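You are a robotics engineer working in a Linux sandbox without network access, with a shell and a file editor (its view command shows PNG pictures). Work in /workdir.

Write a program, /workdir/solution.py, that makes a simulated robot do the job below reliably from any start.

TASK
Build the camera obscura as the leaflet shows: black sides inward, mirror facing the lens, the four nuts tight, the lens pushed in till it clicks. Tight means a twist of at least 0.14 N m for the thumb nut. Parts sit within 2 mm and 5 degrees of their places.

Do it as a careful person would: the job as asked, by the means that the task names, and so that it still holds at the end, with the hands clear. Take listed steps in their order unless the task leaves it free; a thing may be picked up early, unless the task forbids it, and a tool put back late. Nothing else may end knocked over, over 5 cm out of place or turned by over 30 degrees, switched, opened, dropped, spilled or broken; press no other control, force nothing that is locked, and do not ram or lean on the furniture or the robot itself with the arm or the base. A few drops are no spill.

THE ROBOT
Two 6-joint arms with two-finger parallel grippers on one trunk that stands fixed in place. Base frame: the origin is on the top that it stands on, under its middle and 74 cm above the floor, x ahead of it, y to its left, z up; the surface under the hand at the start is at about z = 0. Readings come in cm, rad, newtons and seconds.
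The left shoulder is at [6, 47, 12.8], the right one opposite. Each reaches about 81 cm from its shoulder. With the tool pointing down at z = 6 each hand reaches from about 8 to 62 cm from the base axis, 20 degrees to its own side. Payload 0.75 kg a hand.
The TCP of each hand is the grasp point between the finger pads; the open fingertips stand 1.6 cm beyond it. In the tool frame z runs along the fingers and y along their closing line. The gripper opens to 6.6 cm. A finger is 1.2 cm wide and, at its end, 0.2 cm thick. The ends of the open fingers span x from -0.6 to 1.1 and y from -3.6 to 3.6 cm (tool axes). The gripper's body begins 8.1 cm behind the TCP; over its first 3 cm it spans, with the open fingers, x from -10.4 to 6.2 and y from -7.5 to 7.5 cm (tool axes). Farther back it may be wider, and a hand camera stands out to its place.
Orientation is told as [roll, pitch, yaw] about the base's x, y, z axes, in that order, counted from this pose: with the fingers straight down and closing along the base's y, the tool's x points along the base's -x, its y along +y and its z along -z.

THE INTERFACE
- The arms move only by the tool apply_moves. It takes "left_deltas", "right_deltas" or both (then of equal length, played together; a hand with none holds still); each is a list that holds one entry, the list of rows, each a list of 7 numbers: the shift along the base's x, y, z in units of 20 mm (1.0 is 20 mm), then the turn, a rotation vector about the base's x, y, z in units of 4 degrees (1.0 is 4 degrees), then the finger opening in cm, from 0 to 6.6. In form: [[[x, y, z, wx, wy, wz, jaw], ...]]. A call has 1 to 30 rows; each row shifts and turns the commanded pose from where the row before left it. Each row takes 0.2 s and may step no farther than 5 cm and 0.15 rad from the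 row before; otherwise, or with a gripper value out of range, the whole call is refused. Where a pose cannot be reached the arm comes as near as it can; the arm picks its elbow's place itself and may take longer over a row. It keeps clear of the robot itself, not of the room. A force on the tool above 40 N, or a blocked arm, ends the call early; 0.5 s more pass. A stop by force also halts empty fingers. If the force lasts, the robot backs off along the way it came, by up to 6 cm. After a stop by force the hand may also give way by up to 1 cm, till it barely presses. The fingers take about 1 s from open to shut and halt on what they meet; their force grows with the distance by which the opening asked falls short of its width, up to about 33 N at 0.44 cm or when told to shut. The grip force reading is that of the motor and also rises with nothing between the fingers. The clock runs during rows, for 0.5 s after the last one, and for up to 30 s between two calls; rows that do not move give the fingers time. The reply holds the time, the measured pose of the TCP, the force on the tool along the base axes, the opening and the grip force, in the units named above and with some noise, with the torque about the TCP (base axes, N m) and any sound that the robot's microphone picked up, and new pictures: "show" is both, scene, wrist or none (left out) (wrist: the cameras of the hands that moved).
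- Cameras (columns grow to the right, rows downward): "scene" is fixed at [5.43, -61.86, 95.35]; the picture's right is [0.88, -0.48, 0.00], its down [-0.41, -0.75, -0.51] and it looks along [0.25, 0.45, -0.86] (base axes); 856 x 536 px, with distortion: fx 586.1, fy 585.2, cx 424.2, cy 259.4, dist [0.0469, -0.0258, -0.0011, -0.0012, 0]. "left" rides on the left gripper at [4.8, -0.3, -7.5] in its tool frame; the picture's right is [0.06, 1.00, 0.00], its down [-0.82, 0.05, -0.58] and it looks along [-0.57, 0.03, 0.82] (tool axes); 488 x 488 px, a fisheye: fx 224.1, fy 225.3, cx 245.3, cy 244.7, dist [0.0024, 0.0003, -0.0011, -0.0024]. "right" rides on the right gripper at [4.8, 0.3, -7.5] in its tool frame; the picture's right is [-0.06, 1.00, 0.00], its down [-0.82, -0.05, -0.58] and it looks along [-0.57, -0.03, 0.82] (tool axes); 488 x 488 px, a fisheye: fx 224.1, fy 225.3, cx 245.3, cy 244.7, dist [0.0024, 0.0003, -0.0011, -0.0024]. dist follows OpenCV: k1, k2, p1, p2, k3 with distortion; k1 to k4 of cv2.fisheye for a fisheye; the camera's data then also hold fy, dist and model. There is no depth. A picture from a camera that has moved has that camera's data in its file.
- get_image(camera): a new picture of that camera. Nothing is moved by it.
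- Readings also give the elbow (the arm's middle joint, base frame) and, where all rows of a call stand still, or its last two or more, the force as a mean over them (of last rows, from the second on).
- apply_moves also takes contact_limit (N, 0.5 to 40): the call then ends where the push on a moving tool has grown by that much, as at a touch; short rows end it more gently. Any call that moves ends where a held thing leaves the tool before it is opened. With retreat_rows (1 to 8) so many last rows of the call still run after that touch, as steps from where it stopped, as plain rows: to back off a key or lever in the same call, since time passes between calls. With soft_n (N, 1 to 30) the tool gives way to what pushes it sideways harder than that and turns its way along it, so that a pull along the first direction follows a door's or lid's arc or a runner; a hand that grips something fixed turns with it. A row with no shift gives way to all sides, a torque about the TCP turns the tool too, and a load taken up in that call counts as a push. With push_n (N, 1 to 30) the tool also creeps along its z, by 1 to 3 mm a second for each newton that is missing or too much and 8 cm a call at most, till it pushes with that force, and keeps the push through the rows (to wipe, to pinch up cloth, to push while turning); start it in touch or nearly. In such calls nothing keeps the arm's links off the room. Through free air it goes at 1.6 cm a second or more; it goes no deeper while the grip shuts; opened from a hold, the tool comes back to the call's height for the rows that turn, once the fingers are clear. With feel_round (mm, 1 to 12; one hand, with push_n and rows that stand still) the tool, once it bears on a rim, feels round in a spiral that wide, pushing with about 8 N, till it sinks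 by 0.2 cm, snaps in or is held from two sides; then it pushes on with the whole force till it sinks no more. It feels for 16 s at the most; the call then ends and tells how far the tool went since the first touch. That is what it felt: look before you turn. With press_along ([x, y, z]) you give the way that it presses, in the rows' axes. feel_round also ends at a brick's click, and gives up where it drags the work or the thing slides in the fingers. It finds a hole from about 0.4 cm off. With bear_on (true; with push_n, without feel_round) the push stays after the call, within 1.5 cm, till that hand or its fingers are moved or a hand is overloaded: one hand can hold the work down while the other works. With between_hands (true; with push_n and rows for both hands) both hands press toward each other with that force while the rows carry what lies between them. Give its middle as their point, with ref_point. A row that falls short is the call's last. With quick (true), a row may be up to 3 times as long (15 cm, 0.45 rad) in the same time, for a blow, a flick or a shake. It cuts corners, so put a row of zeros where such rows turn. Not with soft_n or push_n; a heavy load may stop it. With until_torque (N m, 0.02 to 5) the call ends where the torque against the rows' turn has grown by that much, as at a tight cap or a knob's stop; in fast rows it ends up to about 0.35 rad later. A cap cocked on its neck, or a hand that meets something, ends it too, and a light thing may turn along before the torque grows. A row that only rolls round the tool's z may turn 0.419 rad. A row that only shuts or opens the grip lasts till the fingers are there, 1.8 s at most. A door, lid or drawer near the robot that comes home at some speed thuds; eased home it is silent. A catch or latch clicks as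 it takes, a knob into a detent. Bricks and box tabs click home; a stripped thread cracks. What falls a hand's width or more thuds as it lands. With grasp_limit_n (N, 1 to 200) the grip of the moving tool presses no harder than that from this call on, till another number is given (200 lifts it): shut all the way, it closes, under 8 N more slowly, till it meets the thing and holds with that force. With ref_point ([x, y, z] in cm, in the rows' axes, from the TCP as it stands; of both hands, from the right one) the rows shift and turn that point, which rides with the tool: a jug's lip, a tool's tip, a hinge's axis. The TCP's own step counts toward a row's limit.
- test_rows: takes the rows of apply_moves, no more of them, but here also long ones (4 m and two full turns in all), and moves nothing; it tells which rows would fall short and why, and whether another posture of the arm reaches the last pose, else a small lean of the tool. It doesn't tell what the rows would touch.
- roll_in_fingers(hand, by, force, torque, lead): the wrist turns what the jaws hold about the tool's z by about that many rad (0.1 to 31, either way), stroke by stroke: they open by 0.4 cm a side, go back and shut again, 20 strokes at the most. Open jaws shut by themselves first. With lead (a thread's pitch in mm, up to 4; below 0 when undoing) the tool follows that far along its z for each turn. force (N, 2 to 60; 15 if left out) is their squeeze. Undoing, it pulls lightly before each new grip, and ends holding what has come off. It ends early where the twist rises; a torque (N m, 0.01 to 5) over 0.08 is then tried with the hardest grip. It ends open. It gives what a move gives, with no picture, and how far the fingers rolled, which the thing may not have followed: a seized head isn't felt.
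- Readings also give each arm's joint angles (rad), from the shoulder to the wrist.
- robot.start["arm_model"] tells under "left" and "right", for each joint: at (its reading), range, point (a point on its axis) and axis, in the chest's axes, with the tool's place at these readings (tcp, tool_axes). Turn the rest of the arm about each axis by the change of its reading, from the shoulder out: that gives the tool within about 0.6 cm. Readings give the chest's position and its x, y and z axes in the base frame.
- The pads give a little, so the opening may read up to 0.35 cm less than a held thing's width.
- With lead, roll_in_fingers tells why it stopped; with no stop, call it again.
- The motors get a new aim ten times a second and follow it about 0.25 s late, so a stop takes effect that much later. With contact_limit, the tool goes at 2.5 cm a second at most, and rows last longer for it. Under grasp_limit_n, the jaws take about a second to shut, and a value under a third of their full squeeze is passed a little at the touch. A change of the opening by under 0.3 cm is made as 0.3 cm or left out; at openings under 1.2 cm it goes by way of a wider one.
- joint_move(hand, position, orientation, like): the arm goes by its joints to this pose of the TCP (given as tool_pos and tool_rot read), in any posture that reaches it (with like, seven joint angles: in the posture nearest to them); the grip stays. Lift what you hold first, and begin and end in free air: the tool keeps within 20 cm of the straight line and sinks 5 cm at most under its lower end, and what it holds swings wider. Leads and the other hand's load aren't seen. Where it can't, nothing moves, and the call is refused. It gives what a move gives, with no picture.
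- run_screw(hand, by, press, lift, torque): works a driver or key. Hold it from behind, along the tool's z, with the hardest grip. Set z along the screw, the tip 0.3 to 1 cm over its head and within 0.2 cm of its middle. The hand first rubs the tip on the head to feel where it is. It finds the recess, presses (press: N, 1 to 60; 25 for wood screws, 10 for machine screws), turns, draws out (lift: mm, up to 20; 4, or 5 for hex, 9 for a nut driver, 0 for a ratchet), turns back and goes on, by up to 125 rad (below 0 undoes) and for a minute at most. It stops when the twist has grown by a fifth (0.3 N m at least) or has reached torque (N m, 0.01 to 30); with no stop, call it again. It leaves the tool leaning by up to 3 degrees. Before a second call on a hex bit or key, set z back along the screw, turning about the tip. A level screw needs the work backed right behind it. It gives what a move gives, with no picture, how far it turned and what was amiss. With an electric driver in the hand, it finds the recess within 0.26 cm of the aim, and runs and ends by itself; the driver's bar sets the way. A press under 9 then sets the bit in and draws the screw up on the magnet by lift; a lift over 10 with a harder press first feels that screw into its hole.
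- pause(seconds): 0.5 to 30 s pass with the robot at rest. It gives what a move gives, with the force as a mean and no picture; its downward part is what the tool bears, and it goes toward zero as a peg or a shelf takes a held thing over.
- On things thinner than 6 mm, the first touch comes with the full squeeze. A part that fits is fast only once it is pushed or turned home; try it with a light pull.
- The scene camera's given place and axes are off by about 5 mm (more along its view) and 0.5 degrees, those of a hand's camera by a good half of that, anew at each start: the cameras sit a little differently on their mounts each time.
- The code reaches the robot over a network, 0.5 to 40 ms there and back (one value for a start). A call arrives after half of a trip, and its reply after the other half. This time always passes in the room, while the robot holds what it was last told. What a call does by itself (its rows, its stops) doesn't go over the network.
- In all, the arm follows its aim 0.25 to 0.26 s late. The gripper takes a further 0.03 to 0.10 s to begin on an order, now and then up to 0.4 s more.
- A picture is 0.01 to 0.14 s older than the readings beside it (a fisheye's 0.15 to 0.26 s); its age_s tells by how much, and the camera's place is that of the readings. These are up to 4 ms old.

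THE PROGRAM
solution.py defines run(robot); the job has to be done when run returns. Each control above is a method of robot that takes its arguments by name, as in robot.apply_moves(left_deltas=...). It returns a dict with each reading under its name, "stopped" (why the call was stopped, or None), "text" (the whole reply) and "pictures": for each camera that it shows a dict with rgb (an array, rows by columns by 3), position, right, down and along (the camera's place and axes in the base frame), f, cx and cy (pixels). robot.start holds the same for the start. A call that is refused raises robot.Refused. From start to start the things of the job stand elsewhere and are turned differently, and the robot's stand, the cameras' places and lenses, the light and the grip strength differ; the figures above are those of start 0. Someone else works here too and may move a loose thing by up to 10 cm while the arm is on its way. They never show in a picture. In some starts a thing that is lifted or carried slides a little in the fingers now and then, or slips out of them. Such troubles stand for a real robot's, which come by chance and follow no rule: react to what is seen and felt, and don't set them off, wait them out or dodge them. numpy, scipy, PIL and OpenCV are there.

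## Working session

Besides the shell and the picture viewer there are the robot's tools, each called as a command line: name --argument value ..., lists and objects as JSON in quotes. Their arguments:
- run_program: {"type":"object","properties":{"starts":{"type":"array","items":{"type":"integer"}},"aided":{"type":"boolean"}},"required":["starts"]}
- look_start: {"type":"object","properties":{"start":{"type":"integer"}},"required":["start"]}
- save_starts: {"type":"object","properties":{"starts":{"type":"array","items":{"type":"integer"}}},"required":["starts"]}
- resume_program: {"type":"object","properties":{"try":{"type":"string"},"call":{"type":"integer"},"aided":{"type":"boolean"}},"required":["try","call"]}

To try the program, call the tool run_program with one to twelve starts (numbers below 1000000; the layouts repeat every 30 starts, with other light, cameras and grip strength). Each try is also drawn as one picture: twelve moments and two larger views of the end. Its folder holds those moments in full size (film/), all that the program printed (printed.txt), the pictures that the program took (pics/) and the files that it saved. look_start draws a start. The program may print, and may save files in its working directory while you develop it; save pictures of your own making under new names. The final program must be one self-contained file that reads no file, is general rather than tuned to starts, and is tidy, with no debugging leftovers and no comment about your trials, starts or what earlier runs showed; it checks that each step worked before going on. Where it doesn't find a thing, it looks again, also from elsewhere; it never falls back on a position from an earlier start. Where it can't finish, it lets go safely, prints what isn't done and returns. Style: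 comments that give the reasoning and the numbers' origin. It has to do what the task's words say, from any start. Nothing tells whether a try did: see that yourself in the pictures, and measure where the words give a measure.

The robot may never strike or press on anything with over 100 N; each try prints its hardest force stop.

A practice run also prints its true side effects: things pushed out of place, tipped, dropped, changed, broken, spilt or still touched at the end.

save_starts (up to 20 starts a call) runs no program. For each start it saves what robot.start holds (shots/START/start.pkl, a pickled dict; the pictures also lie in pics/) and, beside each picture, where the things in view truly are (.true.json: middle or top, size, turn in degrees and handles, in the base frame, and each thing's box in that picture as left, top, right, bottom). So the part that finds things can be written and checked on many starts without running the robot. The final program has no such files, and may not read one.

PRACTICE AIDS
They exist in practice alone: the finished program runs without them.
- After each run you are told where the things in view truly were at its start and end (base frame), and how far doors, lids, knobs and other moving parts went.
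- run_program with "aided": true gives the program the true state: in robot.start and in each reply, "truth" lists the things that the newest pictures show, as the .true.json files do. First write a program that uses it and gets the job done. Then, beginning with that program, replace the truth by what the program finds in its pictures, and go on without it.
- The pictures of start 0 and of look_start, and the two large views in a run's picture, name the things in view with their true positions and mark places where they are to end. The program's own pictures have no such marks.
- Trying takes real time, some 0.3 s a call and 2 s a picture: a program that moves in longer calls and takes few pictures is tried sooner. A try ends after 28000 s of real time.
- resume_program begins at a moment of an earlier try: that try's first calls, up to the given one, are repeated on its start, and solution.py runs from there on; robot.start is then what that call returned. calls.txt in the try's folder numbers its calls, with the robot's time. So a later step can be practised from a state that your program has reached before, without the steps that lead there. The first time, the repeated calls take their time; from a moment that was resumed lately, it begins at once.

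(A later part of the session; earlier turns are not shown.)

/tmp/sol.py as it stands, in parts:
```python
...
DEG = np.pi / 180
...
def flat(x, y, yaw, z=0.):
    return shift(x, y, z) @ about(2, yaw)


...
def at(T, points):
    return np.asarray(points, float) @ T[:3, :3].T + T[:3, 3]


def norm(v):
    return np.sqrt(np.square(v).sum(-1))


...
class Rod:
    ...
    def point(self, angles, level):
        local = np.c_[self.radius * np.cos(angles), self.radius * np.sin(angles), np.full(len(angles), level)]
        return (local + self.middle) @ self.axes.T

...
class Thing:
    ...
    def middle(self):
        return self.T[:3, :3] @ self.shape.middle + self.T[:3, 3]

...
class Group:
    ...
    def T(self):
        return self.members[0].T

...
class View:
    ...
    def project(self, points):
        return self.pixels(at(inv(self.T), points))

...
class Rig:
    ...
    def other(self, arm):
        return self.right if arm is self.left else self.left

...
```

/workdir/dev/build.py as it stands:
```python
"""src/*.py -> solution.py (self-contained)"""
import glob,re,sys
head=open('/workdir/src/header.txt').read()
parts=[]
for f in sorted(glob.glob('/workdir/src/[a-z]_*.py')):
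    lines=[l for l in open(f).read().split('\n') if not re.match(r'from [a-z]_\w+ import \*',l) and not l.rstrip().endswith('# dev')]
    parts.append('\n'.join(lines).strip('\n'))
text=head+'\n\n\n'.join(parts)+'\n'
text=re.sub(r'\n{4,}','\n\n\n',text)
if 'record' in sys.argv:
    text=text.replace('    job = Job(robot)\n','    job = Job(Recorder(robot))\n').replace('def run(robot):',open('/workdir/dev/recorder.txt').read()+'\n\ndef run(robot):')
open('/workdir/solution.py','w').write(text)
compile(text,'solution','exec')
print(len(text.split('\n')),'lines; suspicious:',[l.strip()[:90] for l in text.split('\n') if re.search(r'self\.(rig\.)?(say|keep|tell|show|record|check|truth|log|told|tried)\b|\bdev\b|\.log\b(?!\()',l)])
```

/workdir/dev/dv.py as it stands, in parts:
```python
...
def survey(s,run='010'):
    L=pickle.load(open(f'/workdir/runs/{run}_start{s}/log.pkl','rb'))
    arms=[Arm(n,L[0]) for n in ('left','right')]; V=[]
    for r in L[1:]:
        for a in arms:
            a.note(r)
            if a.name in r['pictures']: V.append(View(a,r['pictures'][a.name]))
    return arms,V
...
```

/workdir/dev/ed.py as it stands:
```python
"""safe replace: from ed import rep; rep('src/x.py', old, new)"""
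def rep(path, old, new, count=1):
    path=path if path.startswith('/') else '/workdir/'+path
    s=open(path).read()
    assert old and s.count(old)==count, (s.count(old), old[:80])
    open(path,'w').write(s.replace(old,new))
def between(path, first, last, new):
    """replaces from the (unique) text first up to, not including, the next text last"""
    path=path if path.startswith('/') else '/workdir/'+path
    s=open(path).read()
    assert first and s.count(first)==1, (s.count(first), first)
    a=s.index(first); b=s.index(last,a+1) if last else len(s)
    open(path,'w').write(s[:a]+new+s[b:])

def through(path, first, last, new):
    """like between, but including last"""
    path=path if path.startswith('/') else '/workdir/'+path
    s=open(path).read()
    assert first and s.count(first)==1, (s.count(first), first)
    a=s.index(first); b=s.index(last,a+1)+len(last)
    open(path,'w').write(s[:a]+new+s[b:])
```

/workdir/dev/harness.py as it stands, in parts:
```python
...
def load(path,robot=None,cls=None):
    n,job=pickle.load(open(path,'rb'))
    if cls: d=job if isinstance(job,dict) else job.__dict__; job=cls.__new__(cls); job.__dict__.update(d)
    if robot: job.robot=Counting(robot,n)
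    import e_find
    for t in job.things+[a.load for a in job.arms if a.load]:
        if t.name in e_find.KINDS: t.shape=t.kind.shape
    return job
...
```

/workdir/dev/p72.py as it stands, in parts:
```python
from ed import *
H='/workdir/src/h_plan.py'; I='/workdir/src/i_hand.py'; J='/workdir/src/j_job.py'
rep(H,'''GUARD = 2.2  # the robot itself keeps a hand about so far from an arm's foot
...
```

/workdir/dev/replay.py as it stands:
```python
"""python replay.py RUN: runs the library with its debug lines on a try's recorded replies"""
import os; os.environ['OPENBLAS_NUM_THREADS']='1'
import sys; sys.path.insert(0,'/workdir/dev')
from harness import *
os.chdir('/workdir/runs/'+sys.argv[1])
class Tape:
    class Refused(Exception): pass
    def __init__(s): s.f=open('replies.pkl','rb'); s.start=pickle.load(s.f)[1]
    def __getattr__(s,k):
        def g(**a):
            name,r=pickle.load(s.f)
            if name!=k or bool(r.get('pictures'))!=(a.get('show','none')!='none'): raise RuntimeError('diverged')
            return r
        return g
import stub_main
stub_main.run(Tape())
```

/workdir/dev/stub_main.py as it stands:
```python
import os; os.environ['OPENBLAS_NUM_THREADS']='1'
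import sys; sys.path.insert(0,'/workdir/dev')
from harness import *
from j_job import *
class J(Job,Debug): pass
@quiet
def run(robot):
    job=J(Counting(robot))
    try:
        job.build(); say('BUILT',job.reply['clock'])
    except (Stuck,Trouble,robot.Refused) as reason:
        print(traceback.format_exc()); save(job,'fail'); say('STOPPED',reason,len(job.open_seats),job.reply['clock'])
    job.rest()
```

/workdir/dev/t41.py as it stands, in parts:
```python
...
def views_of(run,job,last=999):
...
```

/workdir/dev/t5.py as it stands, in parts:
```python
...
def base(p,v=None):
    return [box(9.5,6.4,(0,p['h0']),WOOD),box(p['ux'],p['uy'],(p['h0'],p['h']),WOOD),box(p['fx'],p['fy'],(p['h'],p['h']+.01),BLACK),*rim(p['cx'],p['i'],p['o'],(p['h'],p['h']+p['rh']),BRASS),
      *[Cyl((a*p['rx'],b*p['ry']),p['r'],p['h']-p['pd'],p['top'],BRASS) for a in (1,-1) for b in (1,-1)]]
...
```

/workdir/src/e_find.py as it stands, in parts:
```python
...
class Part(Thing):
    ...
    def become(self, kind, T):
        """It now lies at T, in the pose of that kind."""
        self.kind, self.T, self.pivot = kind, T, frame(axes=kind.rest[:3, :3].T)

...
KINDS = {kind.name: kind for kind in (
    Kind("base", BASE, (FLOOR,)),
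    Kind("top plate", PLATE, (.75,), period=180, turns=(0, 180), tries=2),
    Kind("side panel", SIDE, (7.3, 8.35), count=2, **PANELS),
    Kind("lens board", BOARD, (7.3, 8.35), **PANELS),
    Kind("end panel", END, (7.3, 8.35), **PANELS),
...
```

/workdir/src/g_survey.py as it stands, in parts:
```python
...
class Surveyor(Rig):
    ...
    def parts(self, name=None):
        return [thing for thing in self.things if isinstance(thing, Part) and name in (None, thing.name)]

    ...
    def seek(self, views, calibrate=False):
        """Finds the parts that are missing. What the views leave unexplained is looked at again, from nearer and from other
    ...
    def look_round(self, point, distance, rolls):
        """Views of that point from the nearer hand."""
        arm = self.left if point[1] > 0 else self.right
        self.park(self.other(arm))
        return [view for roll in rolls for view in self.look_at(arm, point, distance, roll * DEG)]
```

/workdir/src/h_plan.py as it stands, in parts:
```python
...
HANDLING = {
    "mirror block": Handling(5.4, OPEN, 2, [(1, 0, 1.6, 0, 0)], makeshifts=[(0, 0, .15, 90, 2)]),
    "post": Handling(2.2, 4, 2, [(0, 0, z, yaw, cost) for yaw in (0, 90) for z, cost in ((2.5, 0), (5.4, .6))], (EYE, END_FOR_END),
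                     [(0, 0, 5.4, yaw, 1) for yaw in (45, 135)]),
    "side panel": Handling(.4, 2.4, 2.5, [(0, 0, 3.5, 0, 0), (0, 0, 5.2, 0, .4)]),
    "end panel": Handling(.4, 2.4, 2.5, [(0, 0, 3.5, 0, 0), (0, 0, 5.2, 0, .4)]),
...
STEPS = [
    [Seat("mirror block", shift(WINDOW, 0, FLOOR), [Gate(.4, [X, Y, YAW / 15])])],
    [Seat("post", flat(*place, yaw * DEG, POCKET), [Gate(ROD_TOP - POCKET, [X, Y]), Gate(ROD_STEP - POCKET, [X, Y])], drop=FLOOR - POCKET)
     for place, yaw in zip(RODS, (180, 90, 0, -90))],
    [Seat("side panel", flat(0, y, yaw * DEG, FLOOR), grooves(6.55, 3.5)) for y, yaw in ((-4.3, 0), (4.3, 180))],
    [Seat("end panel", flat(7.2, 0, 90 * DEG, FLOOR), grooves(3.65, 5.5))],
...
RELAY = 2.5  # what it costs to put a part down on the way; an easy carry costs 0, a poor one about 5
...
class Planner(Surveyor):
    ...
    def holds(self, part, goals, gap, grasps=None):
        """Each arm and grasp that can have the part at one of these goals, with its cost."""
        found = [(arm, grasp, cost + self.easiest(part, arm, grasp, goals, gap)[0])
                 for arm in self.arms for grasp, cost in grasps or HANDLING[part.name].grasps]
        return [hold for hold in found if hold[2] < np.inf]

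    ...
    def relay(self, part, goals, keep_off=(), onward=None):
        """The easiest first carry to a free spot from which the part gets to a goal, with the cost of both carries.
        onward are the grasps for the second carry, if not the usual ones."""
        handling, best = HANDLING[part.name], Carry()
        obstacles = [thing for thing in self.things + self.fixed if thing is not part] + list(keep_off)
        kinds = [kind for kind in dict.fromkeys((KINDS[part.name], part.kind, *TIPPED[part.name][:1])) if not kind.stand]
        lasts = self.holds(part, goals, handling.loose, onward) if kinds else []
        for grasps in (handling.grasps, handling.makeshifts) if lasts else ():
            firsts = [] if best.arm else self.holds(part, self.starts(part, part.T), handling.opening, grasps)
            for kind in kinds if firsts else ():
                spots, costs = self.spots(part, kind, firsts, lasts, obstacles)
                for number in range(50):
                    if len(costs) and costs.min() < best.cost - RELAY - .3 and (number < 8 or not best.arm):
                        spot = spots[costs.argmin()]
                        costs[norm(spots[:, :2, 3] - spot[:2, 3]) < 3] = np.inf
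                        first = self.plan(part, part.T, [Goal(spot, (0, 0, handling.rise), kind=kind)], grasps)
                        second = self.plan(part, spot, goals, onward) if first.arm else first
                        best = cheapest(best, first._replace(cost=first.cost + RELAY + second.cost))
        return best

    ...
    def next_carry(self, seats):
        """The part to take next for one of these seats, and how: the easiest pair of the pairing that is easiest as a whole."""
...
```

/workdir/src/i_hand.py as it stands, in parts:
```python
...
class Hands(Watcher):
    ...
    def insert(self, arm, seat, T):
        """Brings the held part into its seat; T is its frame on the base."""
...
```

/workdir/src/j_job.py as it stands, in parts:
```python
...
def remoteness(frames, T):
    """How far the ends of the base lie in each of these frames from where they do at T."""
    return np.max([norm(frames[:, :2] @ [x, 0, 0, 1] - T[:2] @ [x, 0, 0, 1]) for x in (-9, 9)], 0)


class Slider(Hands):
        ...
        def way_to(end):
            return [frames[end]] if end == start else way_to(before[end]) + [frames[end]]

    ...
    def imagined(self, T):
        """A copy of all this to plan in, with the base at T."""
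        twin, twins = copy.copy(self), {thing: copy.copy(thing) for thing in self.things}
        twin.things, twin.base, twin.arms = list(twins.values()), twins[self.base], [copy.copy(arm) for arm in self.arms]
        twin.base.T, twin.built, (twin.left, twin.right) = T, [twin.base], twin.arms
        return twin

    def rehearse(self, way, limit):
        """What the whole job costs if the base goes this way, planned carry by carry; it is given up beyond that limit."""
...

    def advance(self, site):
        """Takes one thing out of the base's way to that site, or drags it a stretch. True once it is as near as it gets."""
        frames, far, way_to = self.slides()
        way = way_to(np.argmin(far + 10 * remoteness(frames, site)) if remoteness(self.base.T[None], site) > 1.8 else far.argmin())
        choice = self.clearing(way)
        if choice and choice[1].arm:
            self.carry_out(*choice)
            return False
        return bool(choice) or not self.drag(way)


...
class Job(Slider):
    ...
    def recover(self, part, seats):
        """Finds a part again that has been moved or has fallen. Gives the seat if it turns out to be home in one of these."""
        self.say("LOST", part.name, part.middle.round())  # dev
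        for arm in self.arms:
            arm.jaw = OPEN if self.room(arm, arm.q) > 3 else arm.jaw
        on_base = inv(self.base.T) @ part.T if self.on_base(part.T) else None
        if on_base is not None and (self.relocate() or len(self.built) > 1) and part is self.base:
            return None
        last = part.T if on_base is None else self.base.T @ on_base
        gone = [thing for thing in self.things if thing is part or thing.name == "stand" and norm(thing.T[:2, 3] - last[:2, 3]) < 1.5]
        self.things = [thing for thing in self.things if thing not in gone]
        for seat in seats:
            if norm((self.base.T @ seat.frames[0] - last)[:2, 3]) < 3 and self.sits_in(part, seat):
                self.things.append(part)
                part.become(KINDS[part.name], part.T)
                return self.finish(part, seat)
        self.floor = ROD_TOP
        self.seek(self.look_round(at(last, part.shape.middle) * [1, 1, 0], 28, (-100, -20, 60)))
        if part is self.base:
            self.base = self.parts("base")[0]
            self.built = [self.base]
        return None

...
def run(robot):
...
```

```bash
cd /workdir; sleep 5; tail -34 runs/066_start1042/log.txt | cut -c1-150; rm -rf /tmp/new; mkdir /tmp/new; cat > /tmp/p4.py <<'E'
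import sys; sys.path.insert(0,'/workdir/dev')
from ed import *
S='/workdir/src/'
rep(S+'h_plan.py','firsts = [] if best.arm else self.holds(','firsts = [] if best.cost < RELAY + 6 else self.holds(')
rep(S+'j_job.py','''    def advance(self, site):
''','''    def workable(self):
        """Whether the whole job can be planned with the base where it now stands."""
        try:
            return self.rehearse([self.base.T], 99) < 99
        except Stuck:
            return False

    def advance(self, site):
''')
rep(S+'j_job.py','''        way = way_to(np.argmin(far + 10 * remoteness(frames, site)) if remoteness(self.base.T[None], site) > 1.8 else far.argmin())
''','''        there = remoteness(self.base.T[None], site) <= 1.8 and self.workable()
        way = way_to(far.argmin() if there else np.argmin(far + 10 * remoteness(frames, site)))
''')
E
pgrep -af replay.py
```

```text
seek 0 33 missing ['lens b'] []
seek 0 33 missing ['lens b'] []
seek 1 35 missing ['lens b'] []
```

```bash
cd /workdir/dev; for p in 18418 18436; do kill $(ps -o ppid= -p $p) 2>/dev/null; done; kill 18436; (setsid python replay.py 066_start1025 > /tmp/r1025.txt 2>&1 &) ; sleep 6; python /tmp/p4.py; cat > t67.py <<'E'
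from t41 import *
job=load('/workdir/runs/066_start1027/fail.pkl',None,J); job.grudges=collections.Counter(); t=time.time()
p,c=job.next_carry(STEPS[0]); h=HANDLING[p.name]
print('1027: cost %.1f'%c.cost,c.arm.name,'makeshift',any(c.grasp is g for g,_ in h.makeshifts),'lean %.0f'%(np.arccos(-c.grasp[2,2])/DEG),c.goal.T[:2,3],'%.1fs'%(time.time()-t))
job=load('/workdir/runs/066_start1029/survey.pkl',None,J); job.told=[]
for T in (flat(23.4,-9.4,-154*DEG),flat(24,-9,-163*DEG)):
    j=job.imagined(T); j.told=[]; print('1029 workable',j.workable(),remoteness(T[None],flat(24,-9,-163*DEG)),'%.1fs'%(time.time()-t))
E
OPENBLAS_NUM_THREADS=1 timeout 70 python t67.py; pgrep -af replay.py; tail -30 ../runs/066_start1042/log.txt | cut -c1-150
```

```text
1027: cost 4.7 right makeshift True lean 15 [ 38. -16.] 0.4s
1029 workable False [1.72] 1.9s
1029 workable False [0.] 5.2s
seek 0 33 missing ['lens b'] []
seek 0 33 missing ['lens b'] []
seek 1 35 missing ['lens b'] []
seek 2 35 missing [] [('lens board', array([29., 43.,  5.]), (np.float64(0.3772902781295161), np.float64(0.7118053631708328)))]
[survey] call 29 t=151 cpu=52
site (20 2 -20) far 11 rough 12 exact 36 clear top  clear scre clear nut mi:r1/15/57 po:l0/0/56 po:l1/0/79 po:l1/0/56 po:l3/30/54 si:l0/0/72 si:l0/15/
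site (19 2 40) far 18 rough 14 exact 31 clear top  clear nut clear nut mi:r1/15/66 po:l0/0/81 po:l1/0/58 po:l1/15/69 po:l2/15/50 si:l0/0/74 si:l0/15/5
```

```bash
cd /workdir/dev; kill 18418; cat > /tmp/p5.py <<'E'
import sys; sys.path.insert(0,'/workdir/dev')
from ed import *
S='/workdir/src/'
rep(S+'j_job.py','''        gone = [thing for thing in self.things if thing is part or thing.name == "stand" and norm(thing.T[:2, 3] - last[:2, 3]) < 1.5]
        self.things = [thing for thing in self.things if thing not in gone]
''','''        # From behind, the lens board looks like the end panel, so if one of them is amiss both are sought anew.
        doubtful = {part: last} | {other: other.T for other in self.parts()
                                   if {part.name, other.name} == {"end panel", "lens board"} and other not in self.built}
        stands = [thing for thing in self.things for T in doubtful.values() if thing.name == "stand" and norm((thing.T - T)[:2, 3]) < 1.5]
        self.things = [thing for thing in self.things if thing not in [*doubtful, *stands]]
''')
rep(S+'j_job.py','''                self.things.append(part)
                part.become(KINDS[part.name], part.T)
''','''                self.things += [*doubtful, *stands]
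                part.become(KINDS[part.name], part.T)
''')
rep(S+'j_job.py','''        self.seek(self.look_round(at(last, part.shape.middle) * [1, 1, 0], 28, (-100, -20, 60)))
''','''        self.seek([view for one, T in doubtful.items() for view in self.look_round(at(T, one.shape.middle) * [1, 1, 0], 28, (-100, -20, 60))])
''')
E
python /tmp/p5.py; cat > t68.py <<'E'
from t41 import *
t=time.time()
job=load('/workdir/runs/066_start1029/survey.pkl',None,J); job.told=[]; job.tried=lambda *a:None
min(job.parts('nut'),key=lambda p:norm(p.middle[:2]-[12.2,-7.3])).T=flat(-2.3,-24.1,0)
for T in (flat(23.4,-9.4,-154*DEG),flat(24,-9,-163*DEG),flat(23.4,-9.4,-164*DEG)):
    j=job.imagined(T); j.told=[]; print('1029 workable',j.workable(),' '.join(j.told)[-60:],'%.1fs'%(time.time()-t),flush=True)
# recover, with the pictures of that try standing in for new looks
job=load('/workdir/runs/066_start1042/survey.pkl',None,J); job.robot=type('R',(),dict(n=0))(); vs=views_of('066_start1042',job)
def look(point,*a): 
    c=[v for v in vs if 18<norm(v.eye-point)<34 and norm(v.project(point[None])[0]-243)<110]; print('  views',[v.n for v in c[-3:]]); return c[-3:]
job.look_round=look
print([(p.name,p.middle.round()) for p in job.parts() if p.name in('end panel','lens board')])
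job.recover(job.parts('end panel')[0],STEPS[3])
print([(p.name,p.middle.round()) for p in job.parts() if p.name in('end panel','lens board')],sum(t.name=='stand' for t in job.things),'%.1fs'%(time.time()-t))
E
OPENBLAS_NUM_THREADS=1 timeout 100 python t68.py 2>&1 | cut -c1-250; tail -3 ../runs/066_start1025/log.txt | cut -c1-120
```

```text
1029 workable False 5 po:r2/30/78 po:l3/30/61 si:r0/0/69 si:r2/30/59 en:l2/30/50 1.0s
1029 workable True 2 nu:l* nu:r1/0/53 sc:r3/30/63 ho:r0/0/71 LE:r5/64/58 hold 3 3.6s
1029 workable True 5 nu:l* nu:r1/0/56 sc:r3/30/66 ho:r0/0/73 LE:r5/64/62 hold 3 6.3s
[('end panel', array([-1., 31.,  5.])), ('lens board', array([29., 43.,  5.]))]
LOST end panel [-1. 31.  5.] #0
  views [426, 427, 441]
  views []
seek 0 3 missing ['lens b', 'end pa'] []
  views [387, 390, 402]
  views [427, 429, 440]
  views [434, 440, 441]
seek 1 12 missing ['lens b', 'end pa'] []
  views [15, 42]
  views [40, 148, 151]
  views [342, 346, 358]
seek 2 20 missing ['lens b'] [('end panel', array([29., 43.,  5.]), (np.float64(0.6660421210584349), np.float64(0.8191466167160558)))]
seek 2 20 missing ['lens b'] []
  views [40, 148, 151]
  views [355, 358, 358]
seek 3 26 missing ['lens b'] []
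  views []
  views [40]
seek 4 27 missing ['lens b'] []
Traceback (most recent call last):
  File "/workdir/dev/t68.py", line 13, in <module>
    job.recover(job.parts('end panel')[0],STEPS[3])
    ~~~~~~~~~~~^^^^^^^^^^^^^^^^^^^^^^^^^^^^^^^^^^^^
  File "/workdir/src/j_job.py", line 282, in recover
    self.seek([view for one, T in doubtful.items() for view in self.look_round(at(T, one.shape.middle) * [1, 1, 0], 28, (-100, -20, 60))])
    ~~~~~~~~~^^^^^^^^^^^^^^^^^^^^^^^^^^^^^^^^^^^^^^^^^^^^^^^^^^^^^^^^^^^^^^^^^^^^^^^^^^^^^^^^^^^^^^^^^^^^^^^^^^^^^^^^^^^^^^^^^^^^^^^^^^^^^
  File "/workdir/src/g_survey.py", line 86, in seek
    raise Stuck("not found: " + ", ".join(kind.name for kind in lacking))
f_rig.Stuck: not found: lens board
tail: cannot open '../runs/066_start1025/log.txt' for reading: No such file or directory
```

```bash
cd /workdir/dev; cat /tmp/r1025.txt | tail -3; python - <<'E'
from ed import *
S='/workdir/src/'
rep(S+'j_job.py','''        # From behind, the lens board looks like the end panel, so if one of them is amiss both are sought anew.
        doubtful = {part: last} | {other: other.T for other in self.parts()
                                   if {part.name, other.name} == {"end panel", "lens board"} and other not in self.built}
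''','''        # From behind, the lens board looks like the end panel, so if one of them is lost twice both are sought anew.
        self.grudges[part.name] += 1
        alike = [other for other in self.parts() if {part.name, other.name} == {"end panel", "lens board"} and other not in self.built]
        doubtful = {part: last} | {other: other.T for other in alike if self.grudges[part.name] > 1}
''')
E
cd ..; python dev/build.py; cat > dev/tape.py <<'E'
"""runs the tidy solution.py on a try's recorded replies"""
import os,sys,pickle,time; os.environ['OPENBLAS_NUM_THREADS']='1'
sys.path.insert(0,'/workdir'); import solution
class Tape:
    class Refused(Exception): pass
    def __init__(s): s.f=open('/workdir/runs/%s/replies.pkl'%sys.argv[1],'rb'); s.start=pickle.load(s.f)[1]; s.n=0
    def __getattr__(s,k):
        def g(**a):
            name,r=pickle.load(s.f); s.n+=1
            if name!=k or bool(r.get('pictures'))!=(a.get('show','none')!='none'): raise RuntimeError('diverged at %d'%s.n)
            return r
        return g
t=Tape(); solution.run(t); print('calls',t.n,'left over',len(t.f.read()),'cpu %.0f'%time.process_time())
E
for s in 1031 1049; do setsid timeout 420 python -u dev/tape.py 066_start$s > /tmp/t$s.txt 2>&1 & done; sleep 1; pgrep -af "replay.py|tape.py"
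```

```text
bash: line 404: setsid: command not found
2689 lines; suspicious: []
```

View /workdir/runs/066_start1037/film.png

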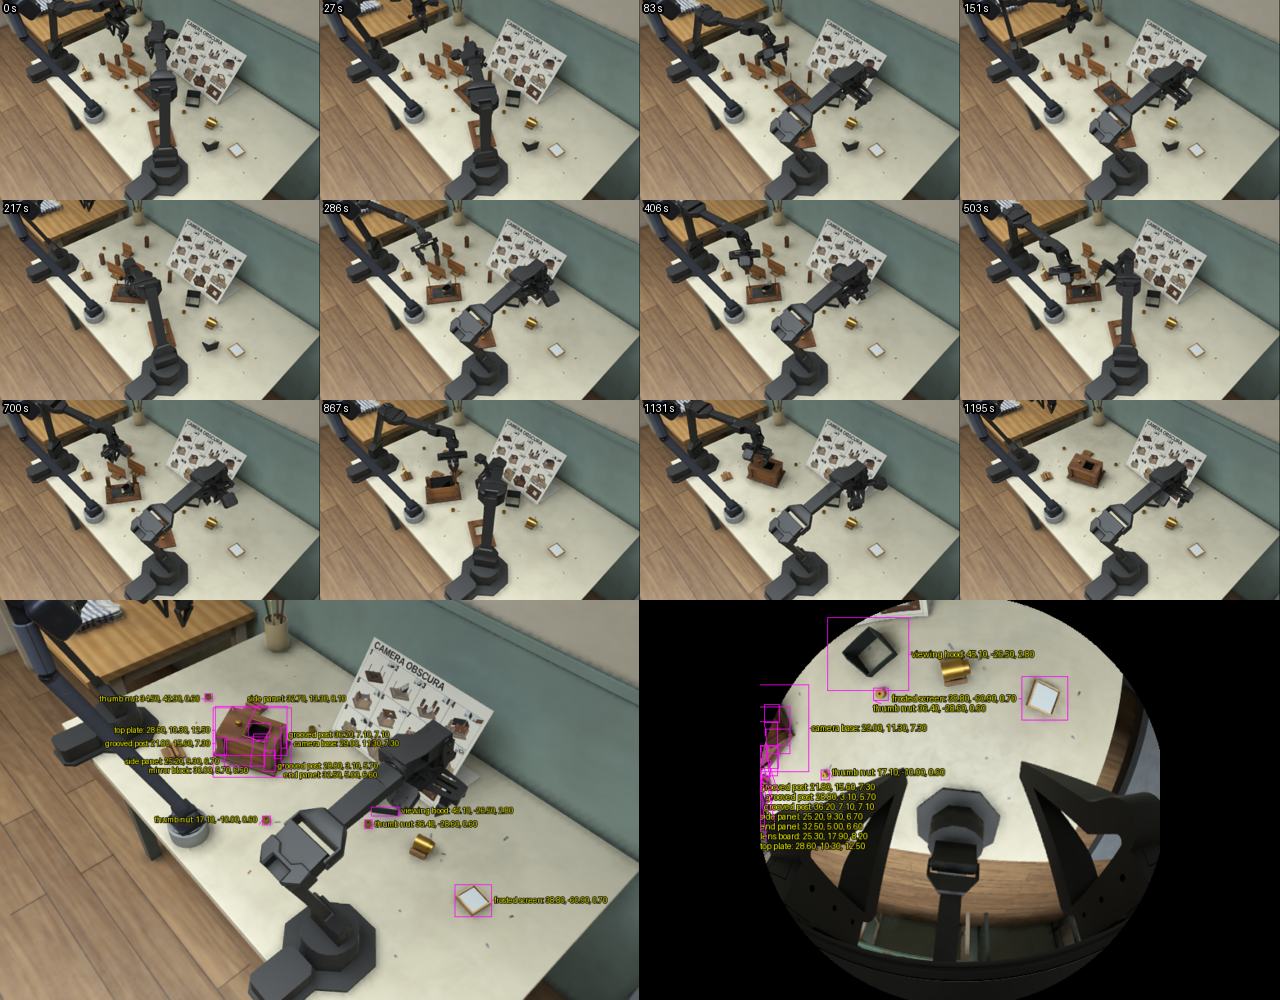

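View /workdir/runs/066_start1025/film.png

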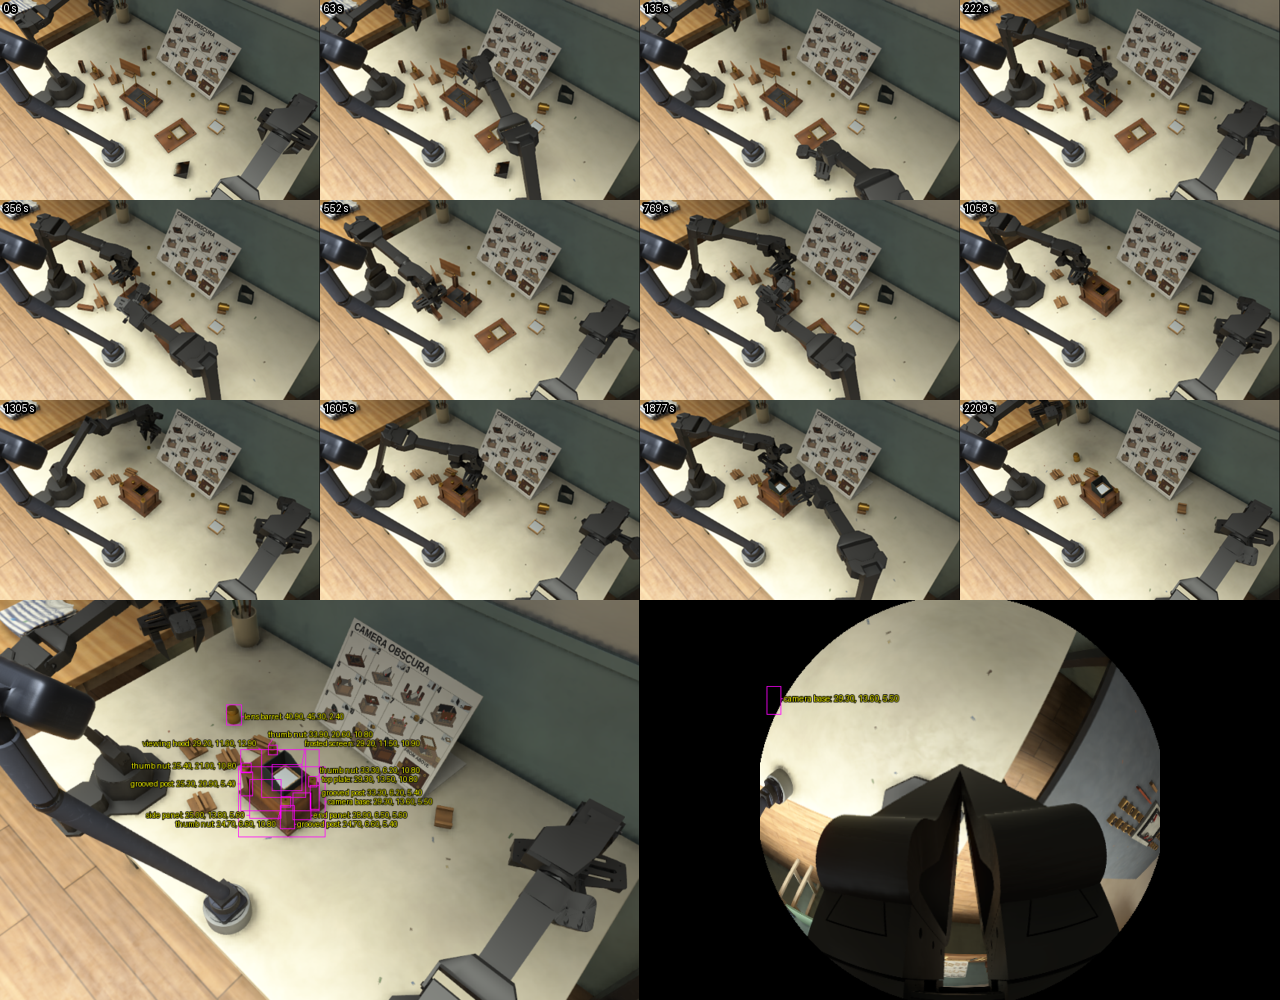

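```bash
cd /workdir; (timeout 420 python -u dev/tape.py 066_start1049 > /tmp/t1049.txt 2>&1 &); cd dev; timeout 170 python replay.py 066_start1037 > /tmp/r1037.txt 2>&1; grep -n "take top" ../runs/066_start1037/log.txt; sed -n '/take top plate/,$p' ../runs/066_start1037/log.txt | grep -v "bare" | cut -c1-135 | head -56; cat /tmp/t1049.txt | tail -3
```

```text
388:  take top plate right cost 0.8 lean 15 
428:  take top plate left cost 0.0 lean 0 
  take top plate right cost 0.8 lean 15 
   455 top pl 0.79 mm [-0.3 -0.4  1.4] deg [-0.  0.  0.]
   457 top pl 0.77 mm [-0.2 -0.1  0.2] deg [-0.  0.  0.]
   462 top pl 0.72 mm [-0.   0.   0.2] deg [-0.  0.  0.]
   462 at grasp off mm [0.2 0.  0.1] deg [ 0.2 -0.2 -0. ] Fz 0.0 gap 3.6
   463 shut off mm [0.2 0.1 0.1] deg [ 0.3 -0.3 -0. ] Fz 0.2 gap 1.68
   467 build 0.35 0.18 mm [-0.  0.  0.] deg [ 0. -0. -0.]
   467 build 0.35 mm [-1.4 -1.   0.1] deg [ 0.  -0.  -0.1]
   467 load 0.42 mm [ 0.2 -0.3 -1.6] deg [ 1.3  0.8 -0. ]
   470 build 0.36 0.35 mm [ 0.1 -0.1 -0.1] deg [ 0.   0.  -0.1]
   470 build 0.36 mm [ 0.2  0.2 -0.3] deg [0.  0.  0.2]
   470 load 0.42 mm [-0.1  0.3  1.6] deg [-1.3 -0.7  0. ]
   473 build 0.35 0.18 mm [-0.   0.  -0.1] deg [0. 0. 0.]
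   473 build 0.19 0.05 0.19 0.08 0.00 0.11 0.04 0.08 0.06 0.00 0.15 0.10 0.18 0.05 0.00 0.00 0.14 0.06 0.11 0.09 0.08 0.04 0.10 0.03 0.
   473 build 0.35 mm [ 0.  -0.1 -0.1] deg [0. 0. 0.]
   473 build 0.35 mm [ 0.3 -0.9 -0.3] deg [0.  0.  0.2]
   473 load 0.00 mm [0. 0. 0.] deg [ 0.  0. -0.]
   474    hover h 2.30 [ 0.9 -0.8  0.  -0.1 -0.2 -0.2]  Fz 0.4 gap 1.68
   475   gate 2.1 feel h 1.59 off mm [ 2.9 -0.3  0. ] deg [-0.6 -0.4 -0.2] Fz 1.4 gap 1.68
   476   gate 1.4 feel h 0.82 off mm [ 1.2 -2.3  0. ] deg [-1.7 -0.6  0.2] Fz -0.5 gap 1.68
   477   gate 0.9 feel h 0.36 off mm [-0.1 -2.1  0. ] deg [-0.  -3.1  0.5] Fz 2.8 gap 1.68
   478 build 0.23 0.26 mm [-0.7  2.1 -0.8] deg [-0.   0.   2.3]
   478 build 0.21 0.07 0.09 0.23 0.00 0.23 0.09 0.05 0.04 0.15 0.21 0.12 0.09 0.22 0.19 0.03 0.09 0.06 0.05 0.10 0.09 0.09 0.07 0.20 0.
   478 build 0.27 mm [-1.1  0.2 -0.3] deg [-0.   0.  -0.1]
   478 build 0.27 mm [-2.6  1.1 -1.4] deg [-0.   0.   1.2]
   478 load 0.76 mm [-0.1  0.2 -2.4] deg [ 2.6  1.5 -0. ]
top  r 13 True  1.59 0.82 0.36 seen 0.26/0.26 h 0.24 #479
   482 build 0.31 0.26 mm [-0.2 -0.6  0.2] deg [-0.   0.   0.1]
   482 build 0.20 0.08 0.10 0.13 0.16 0.24 0.07 0.07 0.15 0.16 0.16 0.02 0.05 0.06 0.19 0.07 0.05 0.07 0.04 0.14 0.08 0.07 0.05 0.09 0.
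   482 build 0.33 mm [ 0.   0.1 -0. ] deg [ 0.   0.  -0.1]
   482 build 0.33 mm [-1.7 -1.1 -0. ] deg [-0.   0.  -0.6]
   482 top pl 0.54 0.55 0.23 0.29 0.45 0.50 mm [ 2.1 -0.5  1.9] deg [-0.4  0.6 -0.1]
 ?0.54 [2 1 2] [-1  0  0] ?
   485 build 0.35 0.23 mm [-0.   0.3  0.3] deg [ 0.  0. -0.]
   485 build 0.35 mm [ 1.2 -0.3  0.5] deg [0.  0.  0.3]
   485 top pl 0.62 0.60 0.60 0.39 0.49 0.59 mm [0.6 0.2 2.8] deg [ 1.8 -1.1 -0.1]
 ?0.62 [0 0 3] [2 0 0] ?
  take top plate left cost 0.0 lean 0 
   487 top pl 0.66 mm [ 0.6  2.3 -1.7] deg [-0.   0.   0.2]
   489 top pl 0.65 mm [-0.1 -0.3  0.5] deg [-0.   0.  -0.1]
   493 top pl 0.59 mm [-0.2  0.2  0.2] deg [-0.  0. -0.]
   493 at grasp off mm [ 0.1  0.5 -0.3] deg [-0.3 -0.1 -0.2] Fz -0.5 gap 3.6
   494 shut off mm [ 0.2  0.5 -0.3] deg [-0.3 -0.1 -0.2] Fz -0.3 gap 1.68
   498 build 0.38 0.19 mm [-1.7 -4.5  1.5] deg [ 0.   0.  -0.9]
   498 build 0.38 mm [-3.2 -3.1  4. ] deg [ 0.   0.  -2.4]
   498 load 3.79 mm [ -3.8   2.  -20.1] deg [ 5.7 10.6  0. ]
   501 build 0.15 0.27 mm [-0.4 13.4  1.4] deg [-0. -0. -2.]
   501 build 0.19 0.35 0.09 0.17 0.14 0.10 0.14 0.11 0.15 0.15 0.19 0.34 0.11 0.15 0.12 0.16 0.11 0.13 0.08 0.10 0.14 0.11 0.13 0.13 0.
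   501 build 0.28 mm [0.4 0.4 1.4] deg [-0.  -0.   0.3]
   501 build 0.28 mm [-0.1 12.6  3.5] deg [-0.  -0.  -2.6]
   501 load 2.57 mm [-4.   2.4 -7.7] deg [ 6.1 10.3  0. ]
   505 build 0.16 0.22 mm [-0.9  4.   0.7] deg [ 0.   0.  -0.5]
   505 build 0.12 0.12 0.10 0.14 0.09 0.12 0.12 0.10 0.11 0.12 0.15 0.12 0.10 0.13 0.13 0.11 0.11 0.11 0.08 0.10 0.10 0.15 0.11 0.13 0.
   505 build 0.22 mm [-0.3 -0.3  0.7] deg [ 0.   0.  -0.2]
   505 build 0.22 mm [-3.4  3.9  3.1] deg [ 0.   0.  -1.6]
Setback: the base is lost
Setback: the nut is lost
The camera obscura is built.
calls 1057 left over 0 cpu 162
```

```bash
cd /workdir && grep -c Recorder solution.py; python -c "import solution; print('import ok', callable(solution.run))"; wc -l solution.py; grep -nE "open\(|pickle|np\.load|imread|truth" solution.py | head
```

```text
0
import ok True
2688 solution.py
```

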